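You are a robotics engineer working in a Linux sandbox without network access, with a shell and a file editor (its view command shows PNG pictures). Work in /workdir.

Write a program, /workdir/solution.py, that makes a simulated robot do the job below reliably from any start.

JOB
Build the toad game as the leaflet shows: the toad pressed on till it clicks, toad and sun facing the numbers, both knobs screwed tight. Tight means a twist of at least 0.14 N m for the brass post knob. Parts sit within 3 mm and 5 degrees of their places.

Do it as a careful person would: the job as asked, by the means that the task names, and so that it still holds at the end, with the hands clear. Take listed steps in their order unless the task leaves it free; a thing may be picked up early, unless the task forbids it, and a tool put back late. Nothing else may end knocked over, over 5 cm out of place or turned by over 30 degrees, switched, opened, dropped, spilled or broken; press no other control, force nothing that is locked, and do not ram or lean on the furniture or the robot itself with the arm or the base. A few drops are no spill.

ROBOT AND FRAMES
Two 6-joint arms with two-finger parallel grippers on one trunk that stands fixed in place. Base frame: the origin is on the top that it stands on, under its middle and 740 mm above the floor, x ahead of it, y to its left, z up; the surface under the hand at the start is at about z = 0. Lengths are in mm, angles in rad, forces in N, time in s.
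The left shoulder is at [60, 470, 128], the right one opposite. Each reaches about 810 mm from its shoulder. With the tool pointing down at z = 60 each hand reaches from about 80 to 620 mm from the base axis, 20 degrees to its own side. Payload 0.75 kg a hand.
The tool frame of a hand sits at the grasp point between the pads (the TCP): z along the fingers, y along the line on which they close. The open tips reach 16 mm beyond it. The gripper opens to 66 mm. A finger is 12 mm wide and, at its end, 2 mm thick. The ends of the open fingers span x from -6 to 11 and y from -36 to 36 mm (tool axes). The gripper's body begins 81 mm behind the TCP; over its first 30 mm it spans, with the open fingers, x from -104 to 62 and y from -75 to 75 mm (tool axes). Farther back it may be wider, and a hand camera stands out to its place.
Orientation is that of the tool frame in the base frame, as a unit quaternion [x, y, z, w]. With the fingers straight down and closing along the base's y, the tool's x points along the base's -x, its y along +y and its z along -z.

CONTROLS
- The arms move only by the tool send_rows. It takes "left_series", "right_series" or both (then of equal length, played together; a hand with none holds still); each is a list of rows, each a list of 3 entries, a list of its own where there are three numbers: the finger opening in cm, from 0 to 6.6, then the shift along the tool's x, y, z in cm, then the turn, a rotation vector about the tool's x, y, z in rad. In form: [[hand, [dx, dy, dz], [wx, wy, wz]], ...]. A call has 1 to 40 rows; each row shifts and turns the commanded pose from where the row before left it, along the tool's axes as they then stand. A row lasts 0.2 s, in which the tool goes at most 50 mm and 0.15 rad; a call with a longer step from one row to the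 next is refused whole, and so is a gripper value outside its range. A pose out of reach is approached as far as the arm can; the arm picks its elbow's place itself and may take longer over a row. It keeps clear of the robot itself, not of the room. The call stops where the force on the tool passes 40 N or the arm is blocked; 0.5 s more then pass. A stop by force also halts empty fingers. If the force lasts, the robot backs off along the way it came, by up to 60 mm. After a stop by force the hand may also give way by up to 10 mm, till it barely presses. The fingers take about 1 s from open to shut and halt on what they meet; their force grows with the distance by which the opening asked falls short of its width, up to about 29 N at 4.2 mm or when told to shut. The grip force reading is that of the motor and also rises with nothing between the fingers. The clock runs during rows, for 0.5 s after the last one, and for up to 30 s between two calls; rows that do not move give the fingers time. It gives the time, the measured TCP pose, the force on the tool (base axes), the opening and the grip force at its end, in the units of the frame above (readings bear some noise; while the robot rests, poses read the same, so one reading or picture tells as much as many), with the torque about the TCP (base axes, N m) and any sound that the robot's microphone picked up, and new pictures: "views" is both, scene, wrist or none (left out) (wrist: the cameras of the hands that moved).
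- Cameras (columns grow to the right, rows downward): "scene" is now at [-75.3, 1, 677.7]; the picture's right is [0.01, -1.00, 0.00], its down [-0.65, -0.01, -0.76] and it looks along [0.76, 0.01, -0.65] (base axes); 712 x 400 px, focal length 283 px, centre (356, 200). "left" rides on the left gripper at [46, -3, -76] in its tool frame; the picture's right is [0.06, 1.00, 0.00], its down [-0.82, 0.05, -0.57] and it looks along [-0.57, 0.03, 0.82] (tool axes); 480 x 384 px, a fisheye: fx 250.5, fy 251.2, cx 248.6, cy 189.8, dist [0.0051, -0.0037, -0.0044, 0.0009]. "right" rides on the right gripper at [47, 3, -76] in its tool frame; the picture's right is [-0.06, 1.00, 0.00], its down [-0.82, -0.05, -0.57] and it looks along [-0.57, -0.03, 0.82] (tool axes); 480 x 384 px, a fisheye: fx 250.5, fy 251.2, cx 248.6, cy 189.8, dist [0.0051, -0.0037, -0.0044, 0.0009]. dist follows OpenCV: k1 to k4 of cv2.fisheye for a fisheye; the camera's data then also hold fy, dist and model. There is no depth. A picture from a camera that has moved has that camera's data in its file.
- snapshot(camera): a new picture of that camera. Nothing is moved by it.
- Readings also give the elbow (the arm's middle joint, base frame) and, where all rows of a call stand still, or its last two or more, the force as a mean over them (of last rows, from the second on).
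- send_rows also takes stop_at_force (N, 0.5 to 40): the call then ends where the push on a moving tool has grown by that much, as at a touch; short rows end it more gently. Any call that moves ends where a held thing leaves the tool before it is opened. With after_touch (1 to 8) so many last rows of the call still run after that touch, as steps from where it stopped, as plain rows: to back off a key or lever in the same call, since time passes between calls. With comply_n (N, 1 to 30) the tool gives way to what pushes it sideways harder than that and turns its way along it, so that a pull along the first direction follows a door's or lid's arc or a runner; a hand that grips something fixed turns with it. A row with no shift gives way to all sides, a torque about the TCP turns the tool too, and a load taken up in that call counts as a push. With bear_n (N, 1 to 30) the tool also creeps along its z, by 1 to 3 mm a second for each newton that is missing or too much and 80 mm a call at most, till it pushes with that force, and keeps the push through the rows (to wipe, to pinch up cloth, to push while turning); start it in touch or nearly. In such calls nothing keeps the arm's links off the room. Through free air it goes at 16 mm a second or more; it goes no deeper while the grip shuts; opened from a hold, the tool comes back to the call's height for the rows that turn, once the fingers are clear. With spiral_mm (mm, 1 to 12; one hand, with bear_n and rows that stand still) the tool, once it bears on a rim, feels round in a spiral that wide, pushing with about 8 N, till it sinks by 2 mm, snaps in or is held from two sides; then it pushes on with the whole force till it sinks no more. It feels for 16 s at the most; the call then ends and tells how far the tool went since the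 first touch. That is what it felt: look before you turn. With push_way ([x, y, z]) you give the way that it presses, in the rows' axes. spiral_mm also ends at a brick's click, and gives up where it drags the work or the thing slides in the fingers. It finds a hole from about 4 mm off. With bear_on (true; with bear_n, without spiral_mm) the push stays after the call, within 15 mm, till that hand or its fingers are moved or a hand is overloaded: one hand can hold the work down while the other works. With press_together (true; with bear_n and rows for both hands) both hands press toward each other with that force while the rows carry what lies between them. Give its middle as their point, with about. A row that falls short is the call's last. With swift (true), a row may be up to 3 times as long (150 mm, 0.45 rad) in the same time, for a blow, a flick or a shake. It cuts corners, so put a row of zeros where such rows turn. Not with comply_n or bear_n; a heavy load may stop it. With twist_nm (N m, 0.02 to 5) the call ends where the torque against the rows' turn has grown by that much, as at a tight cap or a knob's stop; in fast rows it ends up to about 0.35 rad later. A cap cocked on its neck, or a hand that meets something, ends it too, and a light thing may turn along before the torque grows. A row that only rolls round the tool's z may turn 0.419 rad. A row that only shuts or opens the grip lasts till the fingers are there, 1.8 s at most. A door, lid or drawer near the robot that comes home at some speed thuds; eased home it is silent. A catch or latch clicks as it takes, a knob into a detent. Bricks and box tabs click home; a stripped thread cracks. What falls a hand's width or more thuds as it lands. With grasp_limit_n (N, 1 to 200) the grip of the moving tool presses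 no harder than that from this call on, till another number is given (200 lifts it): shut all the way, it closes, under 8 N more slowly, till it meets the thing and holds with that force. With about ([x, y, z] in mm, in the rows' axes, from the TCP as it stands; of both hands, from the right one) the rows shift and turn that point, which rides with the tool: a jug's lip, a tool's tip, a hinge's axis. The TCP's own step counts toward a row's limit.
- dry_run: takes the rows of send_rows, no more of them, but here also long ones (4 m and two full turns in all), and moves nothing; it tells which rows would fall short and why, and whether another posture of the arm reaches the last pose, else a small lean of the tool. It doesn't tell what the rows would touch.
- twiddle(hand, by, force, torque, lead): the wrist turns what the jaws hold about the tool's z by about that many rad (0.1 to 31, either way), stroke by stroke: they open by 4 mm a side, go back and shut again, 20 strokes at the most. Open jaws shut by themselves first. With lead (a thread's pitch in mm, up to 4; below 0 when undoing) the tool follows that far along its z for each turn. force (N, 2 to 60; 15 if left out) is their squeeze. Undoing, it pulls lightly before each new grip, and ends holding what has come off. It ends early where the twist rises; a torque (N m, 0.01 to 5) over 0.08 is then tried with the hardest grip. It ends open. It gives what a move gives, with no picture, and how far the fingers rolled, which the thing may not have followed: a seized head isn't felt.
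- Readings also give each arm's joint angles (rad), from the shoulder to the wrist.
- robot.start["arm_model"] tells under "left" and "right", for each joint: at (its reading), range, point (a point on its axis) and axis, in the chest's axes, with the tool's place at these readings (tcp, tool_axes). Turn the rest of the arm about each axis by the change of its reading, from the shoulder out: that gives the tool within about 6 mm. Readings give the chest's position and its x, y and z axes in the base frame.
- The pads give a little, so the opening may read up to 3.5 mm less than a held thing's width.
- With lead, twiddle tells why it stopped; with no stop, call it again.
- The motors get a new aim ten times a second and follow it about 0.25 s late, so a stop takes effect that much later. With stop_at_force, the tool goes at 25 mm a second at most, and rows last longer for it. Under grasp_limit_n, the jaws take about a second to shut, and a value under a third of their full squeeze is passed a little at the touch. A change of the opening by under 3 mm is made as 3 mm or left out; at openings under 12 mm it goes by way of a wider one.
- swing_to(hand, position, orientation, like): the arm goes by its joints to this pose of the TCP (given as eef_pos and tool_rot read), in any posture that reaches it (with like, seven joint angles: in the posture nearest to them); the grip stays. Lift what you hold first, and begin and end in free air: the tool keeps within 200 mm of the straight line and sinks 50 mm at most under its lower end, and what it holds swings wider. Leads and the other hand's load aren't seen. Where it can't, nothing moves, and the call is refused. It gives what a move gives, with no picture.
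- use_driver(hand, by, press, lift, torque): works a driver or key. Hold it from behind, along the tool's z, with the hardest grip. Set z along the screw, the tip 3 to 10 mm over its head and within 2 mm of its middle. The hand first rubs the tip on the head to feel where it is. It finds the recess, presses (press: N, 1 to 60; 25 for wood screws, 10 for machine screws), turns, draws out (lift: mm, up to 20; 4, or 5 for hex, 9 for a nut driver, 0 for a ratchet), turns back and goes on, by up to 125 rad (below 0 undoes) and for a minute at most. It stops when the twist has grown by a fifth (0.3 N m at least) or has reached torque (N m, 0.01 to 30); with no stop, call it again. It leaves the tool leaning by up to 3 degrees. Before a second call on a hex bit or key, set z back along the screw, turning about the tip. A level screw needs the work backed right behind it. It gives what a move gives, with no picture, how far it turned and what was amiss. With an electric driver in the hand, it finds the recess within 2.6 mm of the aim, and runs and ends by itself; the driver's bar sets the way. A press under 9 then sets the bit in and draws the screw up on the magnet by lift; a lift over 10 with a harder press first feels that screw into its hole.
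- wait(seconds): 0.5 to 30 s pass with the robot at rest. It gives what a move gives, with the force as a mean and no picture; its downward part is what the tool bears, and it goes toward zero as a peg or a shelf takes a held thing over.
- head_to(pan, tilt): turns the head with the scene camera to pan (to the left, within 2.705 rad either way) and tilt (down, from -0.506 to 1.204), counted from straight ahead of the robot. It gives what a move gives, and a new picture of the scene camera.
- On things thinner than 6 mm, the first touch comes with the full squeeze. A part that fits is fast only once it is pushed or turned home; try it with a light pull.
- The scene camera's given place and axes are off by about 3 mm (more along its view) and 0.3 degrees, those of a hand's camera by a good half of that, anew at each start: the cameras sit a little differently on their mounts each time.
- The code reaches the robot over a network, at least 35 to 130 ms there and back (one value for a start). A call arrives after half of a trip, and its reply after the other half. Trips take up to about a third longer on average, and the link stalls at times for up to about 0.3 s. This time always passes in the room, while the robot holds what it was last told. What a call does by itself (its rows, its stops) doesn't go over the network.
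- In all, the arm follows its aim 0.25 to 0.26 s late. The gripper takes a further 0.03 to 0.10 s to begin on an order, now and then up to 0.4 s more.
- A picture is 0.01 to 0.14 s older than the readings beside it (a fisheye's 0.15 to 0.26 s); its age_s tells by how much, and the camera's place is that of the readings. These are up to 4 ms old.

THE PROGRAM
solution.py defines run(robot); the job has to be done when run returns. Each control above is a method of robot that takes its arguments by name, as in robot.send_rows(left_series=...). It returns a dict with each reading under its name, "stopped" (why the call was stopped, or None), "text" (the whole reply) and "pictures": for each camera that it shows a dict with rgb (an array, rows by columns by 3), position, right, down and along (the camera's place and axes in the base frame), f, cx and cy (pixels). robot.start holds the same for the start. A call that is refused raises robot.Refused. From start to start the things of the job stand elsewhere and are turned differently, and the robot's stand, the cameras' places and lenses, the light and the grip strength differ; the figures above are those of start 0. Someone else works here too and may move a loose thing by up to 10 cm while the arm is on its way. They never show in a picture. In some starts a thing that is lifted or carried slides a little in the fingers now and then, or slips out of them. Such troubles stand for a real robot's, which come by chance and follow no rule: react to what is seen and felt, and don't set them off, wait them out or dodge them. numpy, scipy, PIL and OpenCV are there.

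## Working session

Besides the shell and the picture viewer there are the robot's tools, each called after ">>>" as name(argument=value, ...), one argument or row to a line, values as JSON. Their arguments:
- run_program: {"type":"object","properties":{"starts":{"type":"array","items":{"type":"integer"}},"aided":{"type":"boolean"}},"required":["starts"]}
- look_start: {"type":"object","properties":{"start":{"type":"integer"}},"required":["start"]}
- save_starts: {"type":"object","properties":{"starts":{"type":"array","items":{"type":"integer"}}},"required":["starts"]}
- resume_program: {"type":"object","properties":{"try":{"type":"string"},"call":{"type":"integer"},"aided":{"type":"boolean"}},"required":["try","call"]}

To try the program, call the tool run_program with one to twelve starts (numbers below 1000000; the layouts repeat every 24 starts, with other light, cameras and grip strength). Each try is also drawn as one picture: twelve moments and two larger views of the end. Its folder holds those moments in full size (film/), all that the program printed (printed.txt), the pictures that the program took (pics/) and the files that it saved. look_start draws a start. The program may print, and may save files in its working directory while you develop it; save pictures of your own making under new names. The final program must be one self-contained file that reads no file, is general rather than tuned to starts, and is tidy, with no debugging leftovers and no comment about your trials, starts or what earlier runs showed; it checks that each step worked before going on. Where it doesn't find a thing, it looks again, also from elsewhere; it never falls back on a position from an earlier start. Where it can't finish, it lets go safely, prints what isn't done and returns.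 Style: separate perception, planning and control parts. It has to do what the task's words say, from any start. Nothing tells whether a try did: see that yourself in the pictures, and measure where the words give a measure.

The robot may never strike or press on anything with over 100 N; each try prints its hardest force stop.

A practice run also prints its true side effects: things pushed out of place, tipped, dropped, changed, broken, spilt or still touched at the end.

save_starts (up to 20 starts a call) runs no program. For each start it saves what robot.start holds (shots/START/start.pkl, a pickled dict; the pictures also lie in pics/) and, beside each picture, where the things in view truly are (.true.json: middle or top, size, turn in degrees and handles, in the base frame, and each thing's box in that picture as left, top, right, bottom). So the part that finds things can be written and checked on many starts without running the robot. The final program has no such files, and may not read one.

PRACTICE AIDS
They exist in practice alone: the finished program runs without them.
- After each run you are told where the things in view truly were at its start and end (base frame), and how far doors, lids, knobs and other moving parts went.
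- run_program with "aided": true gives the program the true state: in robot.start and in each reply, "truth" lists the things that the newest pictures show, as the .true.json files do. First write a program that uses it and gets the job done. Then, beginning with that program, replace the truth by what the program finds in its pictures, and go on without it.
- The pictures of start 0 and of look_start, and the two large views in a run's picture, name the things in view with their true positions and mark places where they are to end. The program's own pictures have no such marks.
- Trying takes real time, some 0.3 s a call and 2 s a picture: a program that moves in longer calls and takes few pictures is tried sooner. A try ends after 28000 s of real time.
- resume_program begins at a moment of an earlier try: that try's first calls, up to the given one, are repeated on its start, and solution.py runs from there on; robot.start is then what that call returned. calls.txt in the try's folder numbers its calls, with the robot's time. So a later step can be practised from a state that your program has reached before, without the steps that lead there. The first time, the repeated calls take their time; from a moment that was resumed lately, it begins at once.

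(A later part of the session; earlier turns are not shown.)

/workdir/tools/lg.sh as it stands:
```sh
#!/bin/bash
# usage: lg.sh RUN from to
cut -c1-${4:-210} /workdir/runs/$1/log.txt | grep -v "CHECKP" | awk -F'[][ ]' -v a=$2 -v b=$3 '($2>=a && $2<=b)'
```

>>> run_program(
  starts=[161,162,167,173,180,170],
  aided=true,
)

```text
start 161: the program ran to its end; ended at 1901 s after 1228 calls; force stops 0; side effects: none; picture: runs/052_start161/film.png
truly, at the start (base frame, mm): toad game cabinet middle [566.0, -36.0, 59.0], turned 174.0 degrees; cream sun board middle [408.0, 248.0, 58.0], turned 89.0 degrees; red side board middle [454.0, 248.0, 32.0], turned 89.0 degrees; red side board middle [500.0, 248.0, 32.0], turned 89.0 degrees; pale divider middle [546.0, 247.0, 28.0], turned 89.0 degrees; pale divider middle [592.0, 247.0, 28.0], turned 89.0 degrees; green deck middle [461.0, -341.0, 40.0], turned 82.0 degrees; yellow paddle wheel middle [605.0, -360.0, 16.0], turned 82.0 degrees; chrome bridge middle [645.0, 186.0, 23.0], turned 89.0 degrees; chrome bridge middle [672.0, 302.0, 22.0], turned 44.0 degrees; brass toad middle [620.0, -279.0, 34.0], turned 82.0 degrees; brass post knob middle [567.0, -422.0, 14.0], turned -90.0 degrees; brass post knob middle [616.0, -427.0, 14.0], turned 82.0 degrees; toad game leaflet middle [182.0, -37.0, 133.0], turned 87.0 degrees; grey parts tray middle [511.0, -347.0, 12.0], turned 82.0 degrees
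truly, at the end (base frame, mm): toad game cabinet middle [437.0, -48.0, 59.0], turned 91.0 degrees; cream sun board middle [338.0, -50.0, 119.0], turned 91.0 degrees; red side board middle [436.0, 74.0, 93.0], turned -179.0 degrees; red side board middle [440.0, -171.0, 93.0], turned 1.0 degrees; green deck middle [438.0, -48.0, 75.0], turned 91.0 degrees; yellow paddle wheel middle [483.0, -48.0, 84.0], turned 91.0 degrees; chrome bridge middle [483.0, 23.0, 84.0], turned 91.0 degrees; chrome bridge middle [484.0, -117.0, 84.0], turned -89.0 degrees; brass toad middle [412.0, -48.0, 95.0], turned 92.0 degrees; brass post knob middle [339.0, -175.0, 115.0], turned -100.0 degrees; brass post knob middle [335.0, 74.0, 115.0], turned 103.0 degrees; grey parts tray middle [507.0, -343.0, 12.0], turned 81.0 degrees; grey parts tray middle [537.0, 266.0, 10.0], turned 92.0 degrees
[531] Trouble: the wheel is not where it was.
[651] Trouble: the bridge is not where it was.
[1228] open {} calls 1228 t 1901 real 2954

start 162: the program ran to its end; ended at 712 s after 484 calls; force stops 0; side effects: none; picture: runs/052_start162/film.png
truly, at the start (base frame, mm): toad game cabinet middle [554.0, 50.0, 59.0], turned 84.0 degrees; cream sun board middle [410.0, 357.0, 58.0], turned 91.0 degrees; red side board middle [456.0, 358.0, 32.0], turned 91.0 degrees; red side board middle [502.0, 358.0, 32.0], turned 91.0 degrees; pale divider middle [548.0, 359.0, 28.0], turned 91.0 degrees; pale divider middle [594.0, 360.0, 28.0], turned 91.0 degrees; green deck middle [450.0, -288.0, 40.0], turned 100.0 degrees; yellow paddle wheel middle [587.0, -299.0, 16.0], turned -171.0 degrees; chrome bridge middle [648.0, 301.0, 23.0], turned 91.0 degrees; chrome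 bridge middle [646.0, 421.0, 23.0], turned 91.0 degrees; brass toad middle [583.0, -183.0, 34.0], turned 100.0 degrees; brass post knob middle [585.0, -367.0, 14.0], turned 100.0 degrees; brass post knob middle [643.0, -365.0, 14.0], turned -85.0 degrees; toad game leaflet middle [196.0, 96.0, 133.0], turned 95.0 degrees; grey parts tray middle [532.0, 359.0, 10.0], turned 91.0 degrees; grey parts tray middle [499.0, -280.0, 12.0], turned 100.0 degrees
truly, at the end (base frame, mm): toad game cabinet middle [428.0, 39.0, 59.0], turned 90.0 degrees; cream sun board middle [410.0, 357.0, 58.0], turned 91.0 degrees; red side board middle [456.0, 358.0, 32.0], turned 91.0 degrees; red side board middle [502.0, 358.0, 32.0], turned 91.0 degrees; pale divider middle [428.0, 5.0, 33.0], turned 180.0 degrees; green deck middle [428.0, 40.0, 75.0], turned 90.0 degrees; yellow paddle wheel middle [587.0, -299.0, 16.0], turned -171.0 degrees; chrome bridge middle [648.0, 301.0, 23.0], turned 91.0 degrees; chrome bridge middle [646.0, 421.0, 23.0], turned 91.0 degrees; brass toad middle [585.0, -256.0, 34.0], turned 100.0 degrees; brass post knob middle [585.0, -367.0, 14.0], turned 100.0 degrees; brass post knob middle [539.0, 550.0, 9.0], turned 9.0 degrees; grey parts tray middle [532.0, 359.0, 10.0], turned 91.0 degrees; grey parts tray middle [499.0, -280.0, 12.0], turned 100.0 degrees; toad game leaflet middle [196.0, 96.0, 133.0], turned 95.0 degrees
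[471] Trouble: the toad is not where it was.
[480] Trouble: there is no way to bring the toad to its place.
[481] Trouble: there is no way to bring the toad to its place.
[482] Trouble: there is no way to bring the toad to its place.
[482] Stopped there were too many troubles with one step
[484] open {'toad': 1, 'wheel': 1, 'bridge': 2, 'sun board': 1, 'side board': 2, 'knob': 2} calls 484 t 712 real 972

start 167: the program ran to its end; ended at 1955 s after 1341 calls; force stops 0; side effects: none; picture: runs/052_start167/film.png
truly, at the start (base frame, mm): toad game cabinet middle [471.0, -44.0, 59.0], turned 166.0 degrees; cream sun board middle [398.0, 269.0, 58.0], turned 87.0 degrees; red side board middle [444.0, 266.0, 32.0], turned 87.0 degrees; red side board middle [490.0, 264.0, 32.0], turned 87.0 degrees; pale divider middle [536.0, 261.0, 28.0], turned 87.0 degrees; pale divider middle [582.0, 259.0, 28.0], turned 87.0 degrees; green deck middle [470.0, -345.0, 40.0], turned 90.0 degrees; yellow paddle wheel middle [615.0, -345.0, 16.0], turned 90.0 degrees; chrome bridge middle [632.0, 196.0, 23.0], turned 87.0 degrees; chrome bridge middle [675.0, 334.0, 22.0], turned -56.0 degrees; brass toad middle [619.0, -263.0, 34.0], turned 90.0 degrees; brass post knob middle [664.0, -502.0, 9.0], turned 135.0 degrees; brass post knob middle [585.0, -430.0, 14.0], turned 111.0 degrees; toad game leaflet middle [197.0, -9.0, 133.0], turned 91.0 degrees; grey parts tray middle [520.0, 262.0, 10.0], turned 87.0 degrees; grey parts tray middle [520.0, -345.0, 12.0], turned 90.0 degrees
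truly, at the end (base frame, mm): toad game cabinet middle [427.0, -43.0, 59.0], turned 88.0 degrees; cream sun board middle [329.0, -40.0, 119.0], turned 88.0 degrees; red side board middle [430.0, 79.0, 93.0], turned 179.0 degrees; red side board middle [425.0, -165.0, 93.0], turned -2.0 degrees; pale divider middle [426.0, -78.0, 33.0], turned -2.0 degrees; green deck middle [428.0, -42.0, 75.0], turned 88.0 degrees; yellow paddle wheel middle [473.0, -44.0, 84.0], turned 89.0 degrees; chrome bridge middle [472.0, -112.0, 84.0], turned 89.0 degrees; chrome bridge middle [475.0, 27.0, 84.0], turned -91.0 degrees; brass toad middle [402.0, -41.0, 95.0], turned 90.0 degrees; brass post knob middle [330.0, 84.0, 115.0], turned -150.0 degrees; brass post knob middle [324.0, -165.0, 115.0], turned 30.0 degrees; grey parts tray middle [520.0, -345.0, 12.0], turned 90.0 degrees; grey parts tray middle [523.0, 277.0, 10.0], turned 88.0 degrees
[593] Trouble: the bridge is not where it was.
[792] Trouble: the sun board does not sit in its place.
[1341] open {} calls 1341 t 1955 real 2917

start 173: the program ran to its end; ended at 1810 s after 1400 calls; force stops 0; side effects: none; picture: runs/052_start173/film.png
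truly, at the start (base frame, mm): toad game cabinet middle [453.0, 65.0, 59.0], turned 93.0 degrees; cream sun board middle [398.0, 355.0, 58.0], turned 90.0 degrees; red side board middle [444.0, 355.0, 32.0], turned 90.0 degrees; red side board middle [490.0, 355.0, 32.0], turned 90.0 degrees; pale divider middle [536.0, 355.0, 28.0], turned 90.0 degrees; pale divider middle [582.0, 355.0, 28.0], turned 90.0 degrees; green deck middle [447.0, -244.0, 40.0], turned 90.0 degrees; yellow paddle wheel middle [582.0, -292.0, 16.0], turned -94.0 degrees; chrome bridge middle [635.0, 295.0, 23.0], turned 90.0 degrees; chrome bridge middle [678.0, 381.0, 22.0], turned 144.0 degrees; brass toad middle [596.0, -162.0, 34.0], turned 90.0 degrees; brass post knob middle [638.0, -403.0, 9.0], turned 88.0 degrees; brass post knob middle [498.0, -403.0, 9.0], turned 123.0 degrees; toad game leaflet middle [211.0, 11.0, 133.0], turned 92.0 degrees; grey parts tray middle [497.0, -244.0, 12.0], turned 90.0 degrees; grey parts tray middle [520.0, 355.0, 10.0], turned 90.0 degrees
truly, at the end (base frame, mm): toad game cabinet middle [432.0, 58.0, 59.0], turned 92.0 degrees; cream sun board middle [333.0, 53.0, 119.0], turned 92.0 degrees; red side board middle [427.0, 180.0, 93.0], turned -178.0 degrees; red side board middle [436.0, -64.0, 93.0], turned 2.0 degrees; pale divider middle [431.0, 93.0, 33.0], turned -178.0 degrees; green deck middle [433.0, 59.0, 75.0], turned 92.0 degrees; yellow paddle wheel middle [478.0, 59.0, 84.0], turned -88.0 degrees; chrome bridge middle [476.0, 130.0, 84.0], turned 93.0 degrees; chrome bridge middle [481.0, -10.0, 84.0], turned 92.0 degrees; brass toad middle [406.0, 58.0, 95.0], turned 91.0 degrees; brass post knob middle [327.0, 179.0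, 115.0], turned -94.0 degrees; brass post knob middle [336.0, -70.0, 115.0], turned -143.0 degrees; grey parts tray middle [520.0, 355.0, 10.0], turned 90.0 degrees; grey parts tray middle [497.0, -244.0, 12.0], turned 90.0 degrees
[394] Trouble: the toad sits askew in the hand.
[895] Trouble: the sun board does not sit in its place.
[1400] open {} calls 1400 t 1810 real 2928

start 180: the program ran to its end; ended at 2097 s after 1596 calls; force stops 0; side effects: sapo knob is still touched; picture: runs/052_start180/film.png
truly, at the start (base frame, mm): toad game cabinet middle [463.0, -3.0, 59.0], turned 85.0 degrees; cream sun board middle [381.0, 316.0, 58.0], turned 86.0 degrees; red side board middle [427.0, 313.0, 32.0], turned 86.0 degrees; red side board middle [473.0, 310.0, 32.0], turned 86.0 degrees; pale divider middle [519.0, 307.0, 28.0], turned 86.0 degrees; pale divider middle [565.0, 304.0, 28.0], turned 86.0 degrees; green deck middle [420.0, -295.0, 40.0], turned 90.0 degrees; yellow paddle wheel middle [579.0, -264.0, 16.0], turned -2.0 degrees; chrome bridge middle [614.0, 241.0, 23.0], turned 86.0 degrees; chrome bridge middle [622.0, 361.0, 23.0], turned 86.0 degrees; brass toad middle [569.0, -213.0, 34.0], turned 90.0 degrees; brass post knob middle [525.0, -452.0, 9.0], turned 26.0 degrees; toad game leaflet middle [185.0, 119.0, 133.0], turned 86.0 degrees; grey parts tray middle [470.0, -295.0, 12.0], turned 90.0 degrees; grey parts tray middle [503.0, 308.0, 10.0], turned 86.0 degrees
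truly, at the end (base frame, mm): toad game cabinet middle [432.0, 10.0, 59.0], turned 88.0 degrees; cream sun board middle [333.0, 12.0, 119.0], turned 88.0 degrees; red side board middle [436.0, 132.0, 93.0], turned -1.0 degrees; red side board middle [429.0, -112.0, 93.0], turned -2.0 degrees; green deck middle [433.0, 11.0, 75.0], turned 88.0 degrees; yellow paddle wheel middle [478.0, 9.0, 84.0], turned 89.0 degrees; chrome bridge middle [476.0, -60.0, 84.0], turned 88.0 degrees; chrome bridge middle [480.0, 79.0, 84.0], turned 88.0 degrees; brass toad middle [406.0, 11.0, 95.0], turned 89.0 degrees; brass post knob middle [335.0, 137.0, 115.0], turned 121.0 degrees; brass post knob middle [218.0, -149.0, 33.0], turned 144.0 degrees; toad game leaflet middle [182.0, 119.0, 133.0], turned 85.0 degrees; grey parts tray middle [470.0, -295.0, 12.0], turned 90.0 degrees
[1067] Trouble: the knob is not where it was.
[1322] Trouble: the knob does not go in.
[1561] Trouble: the knob does not go in.
[1564] Trouble: there is no way to bring the knob to its place.
[1564] Stopped there were too many troubles with one step
[1571] Trouble: the knob sits askew in the hand.
[1579] Trouble: the knob sits askew in the hand.
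[1587] Trouble: the knob sits askew in the hand.
[1596] Trouble: the knob sits askew in the hand.
[1596] CRASH

start 170: the program ran to its end; ended at 1943 s after 1283 calls; force stops 0; side effects: none; picture: runs/052_start170/film.png
truly, at the start (base frame, mm): toad game cabinet middle [575.0, -43.0, 59.0], turned -158.0 degrees; cream sun board middle [398.0, 255.0, 58.0], turned 90.0 degrees; red side board middle [444.0, 255.0, 32.0], turned 90.0 degrees; red side board middle [490.0, 255.0, 32.0], turned 90.0 degrees; pale divider middle [536.0, 255.0, 28.0], turned 90.0 degrees; pale divider middle [582.0, 255.0, 28.0], turned 90.0 degrees; green deck middle [472.0, -341.0, 40.0], turned 90.0 degrees; yellow paddle wheel middle [531.0, -499.0, 11.0], turned 0.0 degrees; chrome bridge middle [635.0, 195.0, 23.0], turned 90.0 degrees; chrome bridge middle [634.0, 328.0, 23.0], turned -157.0 degrees; brass toad middle [621.0, -259.0, 34.0], turned 90.0 degrees; brass post knob middle [652.0, -502.0, 9.0], turned -54.0 degrees; toad game leaflet middle [226.0, -128.0, 133.0], turned 80.0 degrees; grey parts tray middle [522.0, -341.0, 12.0], turned 90.0 degrees
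truly, at the end (base frame, mm): toad game cabinet middle [465.0, -45.0, 59.0], turned 90.0 degrees; cream sun board middle [367.0, -46.0, 119.0], turned 90.0 degrees; red side board middle [466.0, 77.0, 93.0], turned -180.0 degrees; red side board middle [466.0, -167.0, 93.0], turned 0.0 degrees; green deck middle [465.0, -44.0, 75.0], turned 90.0 degrees; yellow paddle wheel middle [510.0, -44.0, 84.0], turned 90.0 degrees; chrome bridge middle [510.0, -114.0, 84.0], turned 90.0 degrees; chrome bridge middle [511.0, 26.0, 84.0], turned 91.0 degrees; brass toad middle [439.0, -44.0, 95.0], turned 93.0 degrees; brass post knob middle [364.0, 79.0, 115.0], turned 73.0 degrees; brass post knob middle [365.0, -170.0, 115.0], turned 79.0 degrees; grey parts tray middle [523.0, -341.0, 12.0], turned 90.0 degrees; grey parts tray middle [523.0, 267.0, 10.0], turned 92.0 degrees; toad game leaflet middle [212.0, -127.0, 133.0], turned 82.0 degrees
[514] Trouble: the wheel is not where it was.
[526] Trouble: the wheel is not where it was.
[544] Trouble: the wheel is not where it was.
[1283] open {} calls 1283 t 1943 real 2940
```

```bash
cd /workdir; tools/lg.sh 052_start162 455 490 200; ls runs/052_start162 | grep -v "^v" | head -30
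```

```text
[455 653 907] sight knob True [0.83 0.97] (544.6 549.7 23.9 | 1.4 1.7 104.5) 
[456 654 910] in hand (0.39 -0.26 0.20 | -0.15 -1.06 0.01)
[456 654 910] sight knob True [0.84 0.97] (544.1 549.8 25.5 | 1.8 0.5 104.5) 
[456 654 910] observed 1 x 0.1..0.1 y 0.6..0.9 z 25.5..25.5 (-1.84 -0.42 -1.07 | -0.27 0.04 0.27) None
[462 660 919] lowered (1.06 -0.06 -4.45 | 0.15 0.09 -0.25) [-2.5  0.4  8.2]
[465 663 922] ===== build_in toad
[467 664 924] table [('cabinet', 0.93), ('deck tray', 0.95), ('leaflet', 0.8), ('board tray', 0.94)]
[467 664 925] ROUTE toad right fit 6.0 pad[ 0  0 14] lean30 w45 (402.2 38.2 66.0 | 0.0 -0.0 89.3) None
[471 674 933] sight toad False [0.08 0.  ] (585.1 -186.7 5.0 | 0.0 0.0 101.7) 
[471 674 933]   true toad [585.0, -256.0, 34.0] 100.0 0 [5.0, 62.0] believed (585.1 -186.7 5.0 | 0.0 0.0 101.7) [ 588. -186.   33.]
[471 674 933] PRINT Trouble: the toad is not where it was.
[472 674 934] table [('cabinet', 0.93), ('deck tray', 0.94), ('leaflet', 0.8), ('board tray', 0.94)]
[477 688 947] search toad True (585.2 -261.0 10.7 | -0.0 -1.5 99.4) [0.8  0.89]
[480 696 959] search toad True (585.5 -261.2 5.0 | 0.0 0.0 100.3) [0.77 0.93]
[480 696 959] PRINT Trouble: there is no way to bring the toad to its place.
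[481 696 964] table [('cabinet', 0.93), ('deck tray', 0.95), ('leaflet', 0.82), ('board tray', 0.95)]
[481 696 964] PRINT Trouble: there is no way to bring the toad to its place.
[482 696 965] table [('cabinet', 0.93), ('deck tray', 0.95), ('leaflet', 0.83), ('board tray', 0.95)]
[482 696 965] PRINT Trouble: there is no way to bring the toad to its place.
[482 696 965] PRINT Stopped there were too many troubles with one step
[482 696 965] ===== clear_hands ()
[484 712 972] PRINT open {'toad': 1, 'wheel': 1, 'bridge': 2, 'sun board': 1, 'side board': 2, 'knob': 2} calls 484 t 712 real 972
c0.pkl
c157.pkl
c268.pkl
c403.pkl
c46.pkl
c465.pkl
c482.pkl
c62.pkl
calls.txt
film
film.png
log.txt
pics
printed.txt
solution.py
```

```bash
cd /workdir; tools/lg.sh 052_start180 1060 1330 180 | grep -v "slow swing" | head -120
```

```text
[1061 1524 2276] ===== build_in knob
[1063 1525 2278] table [('cabinet', 0.94), ('deck tray', 0.94), ('leaflet', 0.77), ('board tray', 0.92)]
[1063 1525 2279] ROUTE knob right fit 2.3 pad[-3 -1 12] lean0 w25 (328.2 -107.6 106.0 | -0.0 -0.0 29.1) None
[1067 1531 2285] sight knob False [0.04 0.  ] (530.4 -446.3 0.8 | -0.3 3.2 -0.4) 
[1067 1531 2285]   true knob [335.0, 137.0, 115.0] 121.0 0 [106.0, 125.0] believed (332.4 141.6 106.0 | 0.0 0.0 14.1) [332. 142. 115.]
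[1067 1531 2285]   true knob [469.0, -498.0, 9.0] 17.0 0 [0.0, 19.0] believed (530.4 -446.3 0.8 | -0.3 3.2 -0.4) [ 531. -446.   10.]
[1067 1531 2285] PRINT Trouble: the knob is not where it was.
[1068 1531 2287] table [('cabinet', 0.93), ('deck tray', 0.94), ('leaflet', 0.75), ('board tray', 0.92)]
[1072 1538 2296] search knob True (474.6 -491.5 17.2 | 176.6 -0.5 -130.0) [0.83 0.89]
[1075 1544 2305] search knob True (474.5 -487.9 16.7 | 172.0 -23.5 -134.5) [0.62 0.9 ]
[1075 1544 2306] ROUTE knob right hand over 41.4 pad[0 0 5] lean150 w25 (394.5 -8.1 201.0 | 97.2 -34.2 -155.1) pad[ 0 -2 13] lean40 w25
[1079 1556 2316] sight knob True [0.67 0.85] (477.6 -488.9 14.9 | 173.8 -24.4 -134.4) 
[1082 1559 2319] sight knob True [0.67 0.86] (478.7 -487.0 9.5 | 174.7 -22.6 -134.3) 
[1087 1564 2325] fingers 0 [24.1]
[1090 1567 2330] in hand (0.00 0.00 0.00 | 0.00 0.00 0.00)
[1090 1567 2330] sight knob True [0.69 0.86] (478.1 -482.5 24.2 | 176.5 -15.6 -135.5) 
[1090 1567 2331] ROUTE knob right hand over 38.4 pad[0 1 4] lean156 w24 (389.2 -7.9 204.7 | 121.2 -9.1 168.7) pad[ 0 -2 13] lean40 w25
[1096 1585 2358] in hand (9.12 1.70 -2.51 | 5.49 -21.69 0.05)
[1096 1585 2358] sight knob True [0.8  0.92] (379.2 -6.9 211.5 | 126.9 4.1 148.8) 
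[1099 1590 2365] sight knob True [0.77 0.87] (379.8 -6.7 213.2 | 127.9 4.0 149.3) 
[1103 1595 2371] fingers 0 [25.4]
[1106 1598 2380] ROUTE knob left rest 16.6 pad[ 0 -3 14] lean40 w25 (420.0 -72.5 66.0 | 0.0 0.0 0.0) None
[1110 1612 2402] in hand (-0.81 -1.02 4.07 | -23.53 -0.09 -0.35)
[1110 1612 2402] sight knob True [0.83 0.99] (417.0 -73.9 93.4 | -10.3 0.3 -0.9) 
[1114 1620 2415] sight knob True [0.86 0.85] (415.6 -71.3 90.6 | -1.0 0.8 -0.9) 
[1114 1620 2415] observed 2 x -3.2..-3.0 y -0.1..0.1 z 24.4..24.4 (-1.99 -0.51 3.79 | -0.99 -22.30 -0.49) [0.92 0.88]
[1120 1626 2428] lowered (5.39 -0.27 -3.76 | 0.09 0.73 0.03) [ 2.1 -1.4  7.5]
[1123 1630 2434] ROUTE knob right fit 3.3 pad[ 0 -3 12] lean0 w25 (328.4 -107.6 106.0 | 0.0 -0.0 28.9) None
[1128 1645 2448] sight knob True [0.69 0.87] (419.2 -72.3 66.0 | 0.1 -0.0 0.2) 
[1131 1648 2451] sight knob True [0.67 0.84] (419.3 -72.7 66.2 | 0.1 -0.0 0.7) 
[1135 1653 2455] settle miss right 1.7 [ 0.5 -0.2  1.6] [-1.1 -0.5 -3.8] q [ 0.84  0.7   0.97  0.    1.47 -0.74] dq [-1. -0. -5.  1.  5. -2.] bias [ 0.  3. -6. -3.  5.  1.]
[1136 1654 2456] fingers 0 [24.4]
[1139 1656 2461] sight knob True [0.86 0.82] (418.8 -73.5 91.8 | -1.5 -0.3 0.9) 
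[1139 1656 2461] ROUTE knob right fit 0.8 pad[ 0 -2 11] lean2 w24 (329.6 -109.3 106.0 | -0.0 0.0 -60.6) None
[1142 1661 2469] sight knob True [0.85 0.89] (328.6 -110.0 134.9 | -2.4 0.1 -60.3) 
[1149 1674 2492] in hand (-0.45 1.39 -1.48 | 2.50 0.22 0.12)
[1149 1674 2493] sight knob True [0.75 0.88] (329.4 -110.8 135.2 | -2.4 -0.3 -59.5) 
[1149 1674 2493] observed 3 x 1.9..1.9 y -1.0..-0.6 z 29.2..29.2 (0.29 -0.27 -4.09 | 1.17 5.54 -0.68) [0.83 0.88]
[1158 1683 2520] watch x 0.1..0.2 y 0.3..0.4 z 15.5..15.5 | x 0.0..0.1 y 0.4..0.5 z 15.3..15.3 [0.77 0.93]
[1163 1688 2535] lowered (-1.74 0.46 -10.02 | -0.55 -1.19 -0.12) [-0.4 -1.  16.7]
[1167 1690 2544] watch x -0.4..-0.3 y 1.5..1.7 z 15.1..15.1 | x -0.4..-0.3 y 1.2..1.4 z 15.6..15.6 [0.79 0.94]
[1177 1698 2567] watch x -0.1..-0.1 y 0.5..0.5 z 15.6..15.6 | x -0.2..-0.2 y 0.2..0.3 z 15.7..15.7 [0.79 0.93]
[1182 1703 2579] lowered (-1.11 0.42 -10.32 | -0.56 -0.79 -0.11) [-0.6 -0.9 16.9]
[1186 1705 2587] watch x -0.5..-0.4 y 0.7..0.9 z 15.4..15.4 | x -0.7..-0.6 y 1.3..1.4 z 14.9..14.9 [0.77 0.94]
[1194 1712 2598] watch x 0.2..0.2 y 0.8..0.9 z 14.9..14.9 | x 0.6..0.6 y 0.3..0.4 z 15.5..15.5 [0.78 0.93]
[1199 1716 2609] lowered (-1.04 -0.14 -10.26 | -0.53 -0.59 0.04) [-1.9 -0.4 17.4]
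[1203 1719 2617] watch x 0.1..0.1 y 1.1..1.2 z 15.3..15.3 | x -0.1..-0.1 y 1.5..1.6 z 15.0..15.0 [0.84 0.94]
[1211 1725 2629] watch x -0.5..-0.4 y -0.9..-0.8 z 15.1..15.1 | x -0.7..-0.6 y -0.9..-0.9 z 15.8..15.8 [0.75 0.94]
[1216 1730 2640] lowered (-1.35 0.95 -10.32 | -0.51 -0.53 -0.12) [-1.  -1.6 17.5]
[1220 1732 2649] watch x -1.1..-1.0 y -0.5..-0.4 z 15.4..15.4 | x -1.3..-1.2 y -0.2..-0.2 z 15.1..15.1 [0.82 0.94]
[1227 1737 2661] watch x 0.6..0.6 y -0.1..-0.0 z 16.4..16.4 | x 1.0..1.0 y -0.1..-0.0 z 17.0..17.0 [0.76 0.92]
[1233 1743 2674] lowered (-2.11 0.22 -9.90 | -0.26 -0.91 -0.00) [-2.2 -1.  16.8]
[1237 1745 2683] watch x 0.6..0.6 y 1.5..1.6 z 15.1..15.1 | x 0.2..0.3 y 2.0..2.1 z 14.7..14.7 [0.82 0.94]
[1243 1750 2694] watch x -0.7..-0.7 y -0.9..-0.9 z 16.2..16.2 | x -0.6..-0.6 y -1.5..-1.5 z 15.0..15.0 [0.81 0.95]
[1249 1755 2707] watch x -0.4..-0.3 y -0.4..-0.4 z 14.9..14.9 | x -0.4..-0.4 y -0.3..-0.3 z 15.0..15.0 [0.78 0.94]
[1254 1760 2719] lowered (-3.06 0.37 -9.59 | -0.19 -0.82 -0.39) [-2.6 -1.8 17.7]
[1258 1762 2728] watch x -1.3..-1.3 y 1.4..1.5 z 14.9..14.9 | x -1.5..-1.5 y 1.6..1.7 z 15.0..15.0 [0.78 0.94]
[1265 1768 2744] watch x -0.0..-0.0 y 1.3..1.3 z 15.1..15.1 | x -0.0..0.1 y 1.5..1.5 z 14.9..14.9 [0.78 0.94]
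[1270 1772 2756] lowered (-2.61 0.49 -9.77 | -0.30 -1.03 -0.13) [-1.3 -3.1 15.6]
[1274 1775 2765] watch x -0.7..-0.6 y 3.0..3.2 z 15.1..15.1 | x -1.0..-1.0 y 3.2..3.2 z 14.7..14.7 [0.79 0.94]
[1280 1779 2774] watch x -0.1..-0.1 y -1.9..-1.9 z 14.7..14.7 | x -0.0..0.0 y -2.1..-2.0 z 14.9..14.9 [0.75 0.94]
[1285 1784 2783] lowered (-2.75 0.99 -9.38 | -0.40 -0.80 -0.08) [-1.9 -2.  15.7]
[1289 1787 2790] watch x -1.1..-1.1 y -0.7..-0.6 z 14.7..14.7 | x -0.9..-0.9 y -0.4..-0.2 z 14.9..14.9 [0.81 0.93]
[1296 1792 2800] watch x 1.4..1.4 y -0.6..-0.6 z 15.0..15.0 | x 1.9..1.9 y -0.0..-0.0 z 14.9..14.9 [0.76 0.92]
[1301 1797 2812] lowered (-2.93 0.15 -9.36 | -0.42 -1.06 0.15) [-1.9 -1.  14.6]
[1305 1800 2819] watch x 1.5..1.6 y 0.9..1.1 z 14.8..14.8 | x 1.0..1.1 y 1.5..1.5 z 14.6..14.6 [0.78 0.94]
[1312 1805 2828] watch x -1.6..-1.5 y -0.0..0.0 z 14.4..14.4 | x -1.7..-1.7 y -0.1..-0.0 z 14.6..14.6 [0.75 0.94]
[1317 1810 2838] lowered (-2.25 0.77 -9.48 | -0.37 -1.10 -0.03) [-1.9 -2.3 16.3]
[1321 1812 2845] watch x -2.8..-2.7 y 0.9..1.1 z 14.8..14.8 | x -3.1..-3.0 y 1.4..1.6 z 15.0..15.0 [0.75 0.93]
[1322 1814 2848] PRINT Trouble: the knob does not go in.
[1326 1818 2853] table [('cabinet', 0.94), ('deck tray', 0.94), ('leaflet', 0.78), ('board tray', 0.93)]
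[1326 1818 2859] ROUTE knob right rest 12.4 pad[ 0 -3 10] lean11 w24 (455.0 -357.5 5.0 | 0.0 0.0 15.0) None
[1329 1829 2873] sight knob True [0.85 0.89] (455.4 -355.3 29.0 | 0.2 -0.3 14.7) 
[1329 1829 2873] sight knob True [0.85 0.89] (455.2 -354.2 29.0 | 0.1 -0.2 14.8) 
[1329 1829 2873] observed 1 x 2.1..2.2 y -3.1..-3.0 z 24.0..24.0 (-0.43 -0.61 -5.37 | -0.14 13.36 -0.58) [0.93 1.  ]
```

```bash
cd /workdir; tools/lg.sh 052_start180 1329 1360 180 | grep -v "slow swing" | head -40; echo ...; tools/lg.sh 052_start180 1556 1600 200 | grep -v "slow swing"; tail -20 runs/052_start180/printed.txt
```

```text
[1329 1829 2873] sight knob True [0.85 0.89] (455.4 -355.3 29.0 | 0.2 -0.3 14.7) 
[1329 1829 2873] sight knob True [0.85 0.89] (455.2 -354.2 29.0 | 0.1 -0.2 14.8) 
[1329 1829 2873] observed 1 x 2.1..2.2 y -3.1..-3.0 z 24.0..24.0 (-0.43 -0.61 -5.37 | -0.14 13.36 -0.58) [0.93 1.  ]
[1336 1836 2881] lowered (-0.45 -1.17 -5.29 | 0.58 0.04 0.13) [-1.6 -0.3 14.9]
[1339 1839 2885] ROUTE knob right fit 2.0 pad[-1 -3 12] lean0 w25 (330.2 -110.6 106.0 | 0.0 -0.0 29.5) None
[1343 1844 2889] sight knob True [0.71 0.72] (456.1 -352.3 5.0 | -0.0 0.0 14.7) 
[1346 1846 2892] sight knob True [0.71 0.84] (456.0 -347.8 5.0 | 0.0 0.0 14.3) 
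[1348 1849 2894] fingers 0 [25.6]
[1351 1852 2897] sight knob True [0.83 0.82] (455.5 -349.1 32.0 | -1.1 0.3 14.8) 
[1351 1852 2897] ROUTE knob right fit 1.2 pad[ 0 -1  8] lean1 w26 (328.3 -111.4 106.0 | -0.0 -0.0 -45.7) None
[1354 1857 2904] sight knob True [0.83 0.91] (325.7 -113.5 135.2 | -1.3 0.6 -45.3) 
[1360 1865 2917] in hand (-0.33 3.32 -0.91 | 7.54 -0.83 0.26)
[1360 1865 2917] sight knob True [0.75 0.88] (327.3 -111.8 133.2 | 3.6 0.8 -45.1) 
[1360 1865 2917] observed 3 x 1.1..1.2 y -4.3..-3.7 z 27.2..27.2 (1.49 -0.17 -4.20 | 0.22 4.51 0.18) [0.83 0.84]
...
[1556 2034 3223] lowered (-7.25 0.22 -4.20 | -0.39 -1.15 -0.08) [-0.2 -0.3  8. ]
[1560 2037 3229] watch x -1.8..-1.8 y 2.6..2.7 z 13.1..13.1 | x -2.3..-1.9 y 0.1..1.1 z 13.6..13.7 [0.62 0.68]
[1561 2039 3234] PRINT Trouble: the knob does not go in.
[1564 2041 3238] table [('cabinet', 0.94), ('deck tray', 0.92), ('leaflet', 0.77), ('board tray', 0.94)]
[1564 2041 3250] PRINT Trouble: there is no way to bring the knob to its place.
[1564 2041 3250] PRINT Stopped there were too many troubles with one step
[1564 2041 3250] ===== clear_hands ()
[1568 2060 3274] sight knob True [0.75 0.75] (242.1 -148.7 26.5 | -3.8 -0.3 -45.4) 
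[1571 2064 3282] in hand (0.87 3.55 0.99 | 0.92 -0.16 0.01)
[1571 2064 3282] sight knob True [0.69 0.78] (246.3 -150.0 26.3 | -3.3 -1.7 -44.7) 
[1571 2064 3282] observed 2 x 0.7..0.9 y 0.9..1.4 z 26.3..26.3 (-2.09 -0.96 -11.69 | 2.48 62.99 -0.08) None
[1571 2064 3282] PRINT Trouble: the knob sits askew in the hand.
[1576 2070 3291] sight knob True [0.76 0.78] (243.8 -149.6 24.1 | -0.5 0.1 -44.5) 
[1579 2074 3298] in hand (1.82 2.09 -0.50 | -5.12 1.19 -0.22)
[1579 2074 3299] sight knob True [0.71 0.81] (245.1 -150.4 22.8 | -7.6 1.7 -44.5) 
[1579 2074 3299] observed 2 x 0.3..0.5 y -0.2..1.0 z 22.7..22.8 (-0.83 -0.82 -12.15 | 2.37 65.44 -0.19) None
[1579 2074 3299] PRINT Trouble: the knob sits askew in the hand.
[1584 2080 3310] in hand (0.00 0.00 -0.00 | 0.00 0.00 0.00)
[1584 2080 3310] sight knob True [0.71 0.79] (242.6 -151.0 24.3 | -1.0 0.3 -44.1) 
[1587 2084 3317] in hand (0.84 3.45 1.93 | 9.20 -1.79 0.40)
[1587 2084 3317] sight knob True [0.77 0.77] (245.2 -150.1 25.8 | 8.3 -1.4 -43.7) 
[1587 2084 3317] observed 2 x -0.0..0.2 y -1.3..0.0 z 25.7..25.8 (0.93 -1.13 -14.26 | 2.74 66.30 0.12) None
[1587 2084 3317] PRINT Trouble: the knob sits askew in the hand.
[1593 2092 3330] in hand (0.00 0.00 0.00 | 0.00 0.00 0.00)
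[1593 2092 3330] sight knob True [0.72 0.77] (218.5 -151.9 24.3 | -2.6 0.0 -43.5) 
[1596 2096 3339] in hand (-0.05 0.63 -2.06 | -9.45 2.87 -0.90)
[1596 2096 3340] sight knob True [0.71 0.85] (218.0 -151.5 22.0 | -10.6 2.0 -44.5) 
[1596 2096 3340] observed 2 x -0.4..-0.1 y -2.5..-0.8 z 21.8..22.0 (2.55 -1.53 -16.42 | 4.19 67.74 0.07) None
[1596 2096 3340] PRINT Trouble: the knob sits askew in the hand.
[1596 2096 3340] Traceback (most recent call last):
[1596 2096 3340] PRINT CRASH
[1067] Trouble: the knob is not where it was.
[1322] Trouble: the knob does not go in.
[1561] Trouble: the knob does not go in.
[1564] Trouble: there is no way to bring the knob to its place.
[1564] Stopped there were too many troubles with one step
[1571] Trouble: the knob sits askew in the hand.
[1579] Trouble: the knob sits askew in the hand.
[1587] Trouble: the knob sits askew in the hand.
[1596] Trouble: the knob sits askew in the hand.
[1596] CRASH
```

```bash
cd /workdir; tools/lg.sh 052_start170 505 575 180 | grep -v "slow swing"; echo; echo 173; tools/lg.sh 052_start173 365 420 180 | grep -v "slow swing"; echo; tools/lg.sh 052_start173 870 935 180 | grep -v "slow swing"; echo 167; tools/lg.sh 052_start167 770 830 180 | grep -v "slow swing"
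```

```text
[505 810 1118] REPLY send_rows None | ["right joints allow a turn about the tool's z of: [4.887, -1.047]", 'heard: snap']
[508 814 1121] ===== build_in wheel
[510 815 1123] table [('cabinet', 0.95), ('deck tray', 0.94), ('leaflet', 0.66), ('board tray', 0.94)]
[510 815 1123] ROUTE wheel right fit 7.2 pad[ 0  0 13] lean30 w22 (515.4 -42.7 72.8 | -0.0 -0.0 90.1) None
[514 825 1131] sight wheel False [0.02 0.  ] (533.8 -494.5 0.0 | 0.0 -0.0 179.5) 
[514 825 1131]   true wheel [547.0, -571.0, 11.0] 6.0 0 [0.0, 22.0] believed (533.8 -494.5 0.0 | 0.0 -0.0 179.5) [ 534. -495.   11.]
[514 825 1131] PRINT Trouble: the wheel is not where it was.
[515 825 1133] table [('cabinet', 0.95), ('deck tray', 0.96), ('leaflet', 0.67), ('board tray', 0.94)]
[519 835 1141] search wheel True (549.9 -571.8 0.0 | 0.0 0.0 -172.1) [0.76 0.93]
[522 843 1150] search wheel True (550.1 -569.9 0.0 | 0.0 0.0 -173.4) [0.77 0.89]
[522 843 1150] ROUTE wheel right fit 5.9 pad[ 0  0 13] lean30 w22 (515.6 -43.0 72.8 | -0.0 0.0 -89.8) None
[526 856 1160] sight wheel False [0.33 0.51] (551.0 -572.9 -0.0 | -0.0 0.0 -174.1) 
[526 856 1160]   true wheel [547.0, -571.0, 11.0] 6.0 0 [0.0, 22.0] believed (551.0 -572.9 -0.0 | -0.0 0.0 -174.1) [ 551. -573.   11.]
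[526 856 1160] PRINT Trouble: the wheel is not where it was.
[527 856 1161] table [('cabinet', 0.95), ('deck tray', 0.96), ('leaflet', 0.69), ('board tray', 0.94)]
[531 862 1167] search wheel True (547.7 -567.1 -0.1 | -0.5 3.2 -174.8) [0.83 0.93]
[534 869 1175] search wheel False (548.3 -567.7 1.7 | -0.4 1.0 -175.1) [0.78 0.43]
[537 876 1184] search wheel True (548.6 -568.8 0.0 | 0.0 0.0 5.6) [0.58 0.5 ]
[540 885 1196] search wheel True (549.3 -568.8 0.0 | 0.0 0.0 5.0) [0.8  0.58]
[540 885 1196] ROUTE wheel right fit 5.9 pad[ 0  0 13] lean30 w22 (515.5 -42.9 72.8 | 0.0 -0.0 -89.8) None
[544 894 1203] sight wheel False [0.37 0.57] (550.4 -572.8 -0.0 | 0.0 -0.0 4.9) 
[544 894 1203]   true wheel [547.0, -571.0, 11.0] 6.0 0 [0.0, 22.0] believed (550.4 -572.8 -0.0 | 0.0 -0.0 4.9) [ 550. -573.   11.]
[544 894 1203] PRINT Trouble: the wheel is not where it was.
[545 894 1204] table [('cabinet', 0.95), ('deck tray', 0.96), ('leaflet', 0.67), ('board tray', 0.94)]
[550 909 1217] search wheel True (550.3 -570.0 -0.7 | -0.5 -6.0 6.2) [0.82 0.94]
[553 915 1225] search wheel True (551.1 -568.6 0.0 | 0.0 0.0 4.9) [0.76 0.95]
[553 915 1225] ROUTE wheel right fit 5.9 pad[ 0  0 13] lean30 w22 (515.5 -42.5 72.8 | -0.0 -0.0 -89.8) None
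[557 928 1238] sight wheel True [0.8  0.95] (550.7 -567.4 -0.0 | 0.0 -0.0 4.9) 
[560 931 1241] sight wheel True [0.83 0.95] (549.9 -568.0 -0.0 | 0.0 -0.0 4.6) 
[563 935 1245] fingers 0 [18.7]
[566 938 1251] sight wheel True [0.87 0.93] (550.0 -564.3 19.8 | 2.1 0.9 4.9) 
[566 938 1251] ROUTE wheel right fit 3.6 pad[ 1  0 14] lean31 w19 (515.5 -42.5 72.8 | 0.0 0.0 90.2) None
[570 945 1265] sight wheel True [0.86 0.94] (514.7 -43.1 107.9 | -0.0 0.6 90.5) 

173
[365 542 770] lowered (-0.13 -0.71 -4.59 | 0.37 -0.19 0.04) [-3.1  3.2 19.5]
[368 545 773] ===== build_in toad
[370 546 775] table [('cabinet', 0.93), ('deck tray', 0.94), ('leaflet', 0.79), ('board tray', 0.93)]
[370 546 775] ROUTE toad right fit 9.2 pad[ 0  0 14] lean30 w45 (404.8 58.4 66.0 | -0.0 -0.0 92.2) None
[374 553 782] sight toad True [0.78 0.88] (594.7 -160.2 5.0 | 0.0 -0.0 91.7) 
[377 556 785] sight toad True [0.77 0.88] (595.3 -160.1 5.0 | 0.0 0.0 90.9) 
[379 560 788] fingers 0 [40.9]
[382 562 804] in hand (0.00 0.00 0.00 | 0.00 0.00 0.00)
[382 562 804] sight toad True [0.58 0.93] (587.8 -163.3 26.1 | 5.0 2.6 93.4) 
[382 562 804] ROUTE toad right fit 5.4 pad[ 2 -7 13] lean35 w41 (404.3 58.8 66.0 | -0.0 0.0 92.7) None
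[387 576 822] in hand (0.00 0.00 0.00 | 0.00 0.00 0.00)
[387 576 822] sight toad True [0.64 0.88] (404.2 59.9 89.1 | 0.7 -0.7 95.2) 
[394 589 844] in hand (0.67 -0.38 0.64 | 0.13 -1.21 4.62)
[394 589 845] sight toad True [0.76 0.86] (404.3 60.2 89.1 | 1.2 -4.6 109.9) 
[394 589 845] observed 3 x -6.2..11.4 y -6.3..9.6 z 20.4..25.2 (3.54 0.84 -5.12 | -10.91 4.42 -11.01) [0.95 0.95]
[394 589 845] PRINT Trouble: the toad sits askew in the hand.
[398 596 854] table [('cabinet', 0.93), ('deck tray', 0.94), ('leaflet', 0.78), ('board tray', 0.93)]
[398 596 857] ROUTE toad right rest 17.2 pad[ 0 -7 12] lean35 w41 (437.5 0.0 66.0 | 0.0 0.0 90.0) None
[401 602 866] in hand (0.00 0.00 0.00 | 0.00 0.00 0.00)
[401 602 866] sight toad True [0.74 0.86] (437.0 -1.8 91.1 | 0.2 -0.2 90.1) 
[404 607 875] in hand (0.53 -0.59 1.21 | -0.12 -0.93 3.70)
[404 607 875] sight toad True [0.75 0.86] (437.9 -0.9 90.4 | 0.4 -1.1 93.6) 
[404 607 875] observed 2 x -2.9..0.4 y -1.4..1.7 z 23.7..24.8 (4.41 0.39 -4.57 | -11.26 4.77 -11.15) [0.95 0.95]
[410 614 886] lowered (-2.32 1.44 -3.39 | -0.57 -0.21 0.39) [-1.9 -0.7  0.7]
[413 618 890] ROUTE toad left fit 4.7 pad[ 0  0 14] lean30 w45 (405.8 58.9 66.2 | 0.1 -0.1 92.4) None
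[419 634 903] sight toad True [0.67 0.95] (437.2 1.2 66.4 | -0.1 0.1 87.3) 

[872 1116 1689] watch x -0.4..-0.4 y -0.6..-0.6 z 43.1..43.2 | x -1.2..-1.2 y -1.2..-0.6 z 43.7..45.3 [0.92 0.92]
[877 1120 1699] lowered (0.31 -0.07 0.29 | 0.10 0.39 -0.24) [ 1.5 -0.6  2.2]
[881 1122 1706] watch x -2.0..-1.9 y -1.1..-0.0 z 32.1..33.7 | x -3.1..-3.1 y -0.2..0.5 z 31.0..34.7 [0.87 0.72]
[889 1129 1727] lowered (3.94 -0.50 -7.65 | 0.31 0.99 0.17) [ 0.2 -0.5 13.6]
[889 1129 1727] INSERTED sun board x -3.3..-3.3 y -1.2..-0.9 z 4.1..8.1
[895 1134 1738] watch x -3.3..-3.3 y -1.2..-0.9 z 4.1..8.1 | x -1.8..-1.8 y -0.5..-0.5 z 3.1..5.5 [0.96 0.92]
[895 1134 1739] sight sun board True [0.96 0.92] (335.2 54.2 70.4 | 0.2 -0.4 92.8) x -1.0..-1.0 y -0.5..-0.4 z 3.6..5.2
[895 1134 1739] PRINT Trouble: the sun board does not sit in its place.
[896 1134 1741] table [('cabinet', 0.93), ('deck tray', 0.95), ('leaflet', 0.81), ('board tray', 0.92)]
[896 1134 1741] ROUTE sun board left fit 1.1 pad[ 0  0 94] lean15 w6 (334.5 55.3 66.0 | -0.0 0.0 92.7) None
[900 1139 1746] sight sun board True [0.96 0.97] (335.3 55.2 67.9 | 0.0 -1.1 92.8) x -0.2..-0.2 y -0.4..-0.2 z -0.3..4.1
[903 1142 1749] sight sun board True [0.97 0.97] (335.7 55.4 67.8 | -0.2 -0.6 92.8) x 0.2..0.2 y -0.5..-0.4 z 0.6..3.0
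[905 1145 1753] fingers 0 [5.2]
[908 1148 1761] sight sun board True [0.93 0.95] (337.2 52.6 119.0 | -0.4 0.4 93.0) x -2.7..-2.7 y -2.1..-1.2 z 52.2..53.8
[908 1148 1761] ROUTE sun board left fit 0.8 pad[-1  0 92] lean14 w5 (335.4 55.2 66.0 | 0.0 0.0 92.8) None
[911 1150 1765] sight sun board True [0.95 0.87] (336.2 54.3 119.1 | -0.2 0.1 92.9) x -0.9..-0.9 y -1.0..-0.6 z 52.9..53.2
[917 1164 1786] sight sun board True [0.84 0.84] (336.9 54.0 119.3 | -0.3 -0.3 92.7) x -0.9..-0.9 y -2.2..-1.5 z 52.7..53.8
[917 1164 1786] observed 3 x -0.9..-0.9 y -2.2..-1.5 z 52.7..53.8 (-0.52 -0.38 2.06 | -0.07 0.44 0.02) [0.91 0.83]
[923 1170 1796] settle miss left 1.1 [ 0.5 -0.7  0.4] [ 5.5 -6.8  1.4] q [0.92 0.33 1.2  0.15 1.4  2.53] dq [ 1.  2. -4. -2. -0.  5.] bias [ 3.  3. -1. -1. -0.  5.]
[927 1172 1802] watch x -0.9..-0.8 y -1.1..-0.1 z 43.3..43.6 | x -0.5..-0.5 y -0.9..-0.1 z 43.5..43.9 [0.87 0.86]
167
[774 1135 1541] lowered (1.89 0.30 0.05 | 0.16 0.50 0.02) [ 2.6 -4.9  5.6]
[778 1137 1548] watch x -2.5..-2.5 y -0.1..0.2 z 32.9..35.0 | x -3.1..-3.0 y 0.0..0.3 z 31.5..35.5 [0.8  0.79]
[786 1145 1563] lowered (17.99 2.55 -13.20 | 0.94 3.54 0.79) [  5.7 -11.6  15.6]
[786 1145 1563] INSERTED sun board x -15.6..-15.2 y -0.1..1.0 z 11.1..25.6
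[792 1150 1571] watch x -15.6..-15.2 y -0.1..1.0 z 11.1..25.6 | x -21.8..-20.9 y -1.9..-1.1 z 8.8..28.8 [0.65 0.62]
[792 1150 1572] sight sun board True [0.89 0.95] (330.6 -34.7 85.2 | -0.6 -9.8 89.3) x 2.5..5.9 y -0.1..0.0 z -0.5..39.0
[792 1150 1572] PRINT Trouble: the sun board does not sit in its place.
[793 1150 1574] table [('cabinet', 0.93), ('deck tray', 0.91), ('leaflet', 0.65), ('board tray', 0.91)]
[793 1150 1574] ROUTE sun board right fit 1.2 pad[ 0  0 94] lean15 w6 (330.2 -38.4 66.0 | -0.0 0.0 89.4) None
[799 1175 1592] sight sun board True [0.94 0.83] (330.3 -34.6 87.2 | -0.5 -10.0 89.4) x 2.1..5.6 y 0.2..0.4 z 1.0..41.5
[802 1178 1596] sight sun board True [0.94 0.87] (330.5 -36.8 89.7 | -0.4 -9.9 89.5) x -0.1..3.3 y 0.1..0.5 z 3.8..43.6
[807 1184 1601] fingers 0 [5.0]
[810 1187 1606] sight sun board True [0.91 0.85] (330.3 -34.3 131.9 | -0.5 -11.6 89.6) x 1.7..6.5 y -0.1..1.1 z 42.5..89.2
[810 1187 1606] ROUTE sun board right fit 1.1 pad[ 2  0 97] lean13 w5 (330.7 -38.4 66.0 | 0.0 -0.0 89.3) None
[814 1192 1613] sight sun board True [0.91 0.86] (330.9 -37.9 120.4 | 0.1 -0.2 89.5) x 0.2..0.2 y -0.7..0.2 z 53.9..54.9
[821 1208 1635] in hand (0.02 -0.35 -0.24 | -0.21 0.14 0.04)
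[821 1208 1636] sight sun board True [0.88 0.82] (330.4 -37.4 119.9 | 0.4 1.6 89.2) x 0.2..0.3 y -0.1..0.1 z 50.7..57.1
[821 1208 1636] observed 3 x 0.2..0.3 y -0.1..0.1 z 50.7..57.1 (-0.40 0.79 0.33 | 0.27 0.12 0.17) [0.9  0.84]
```

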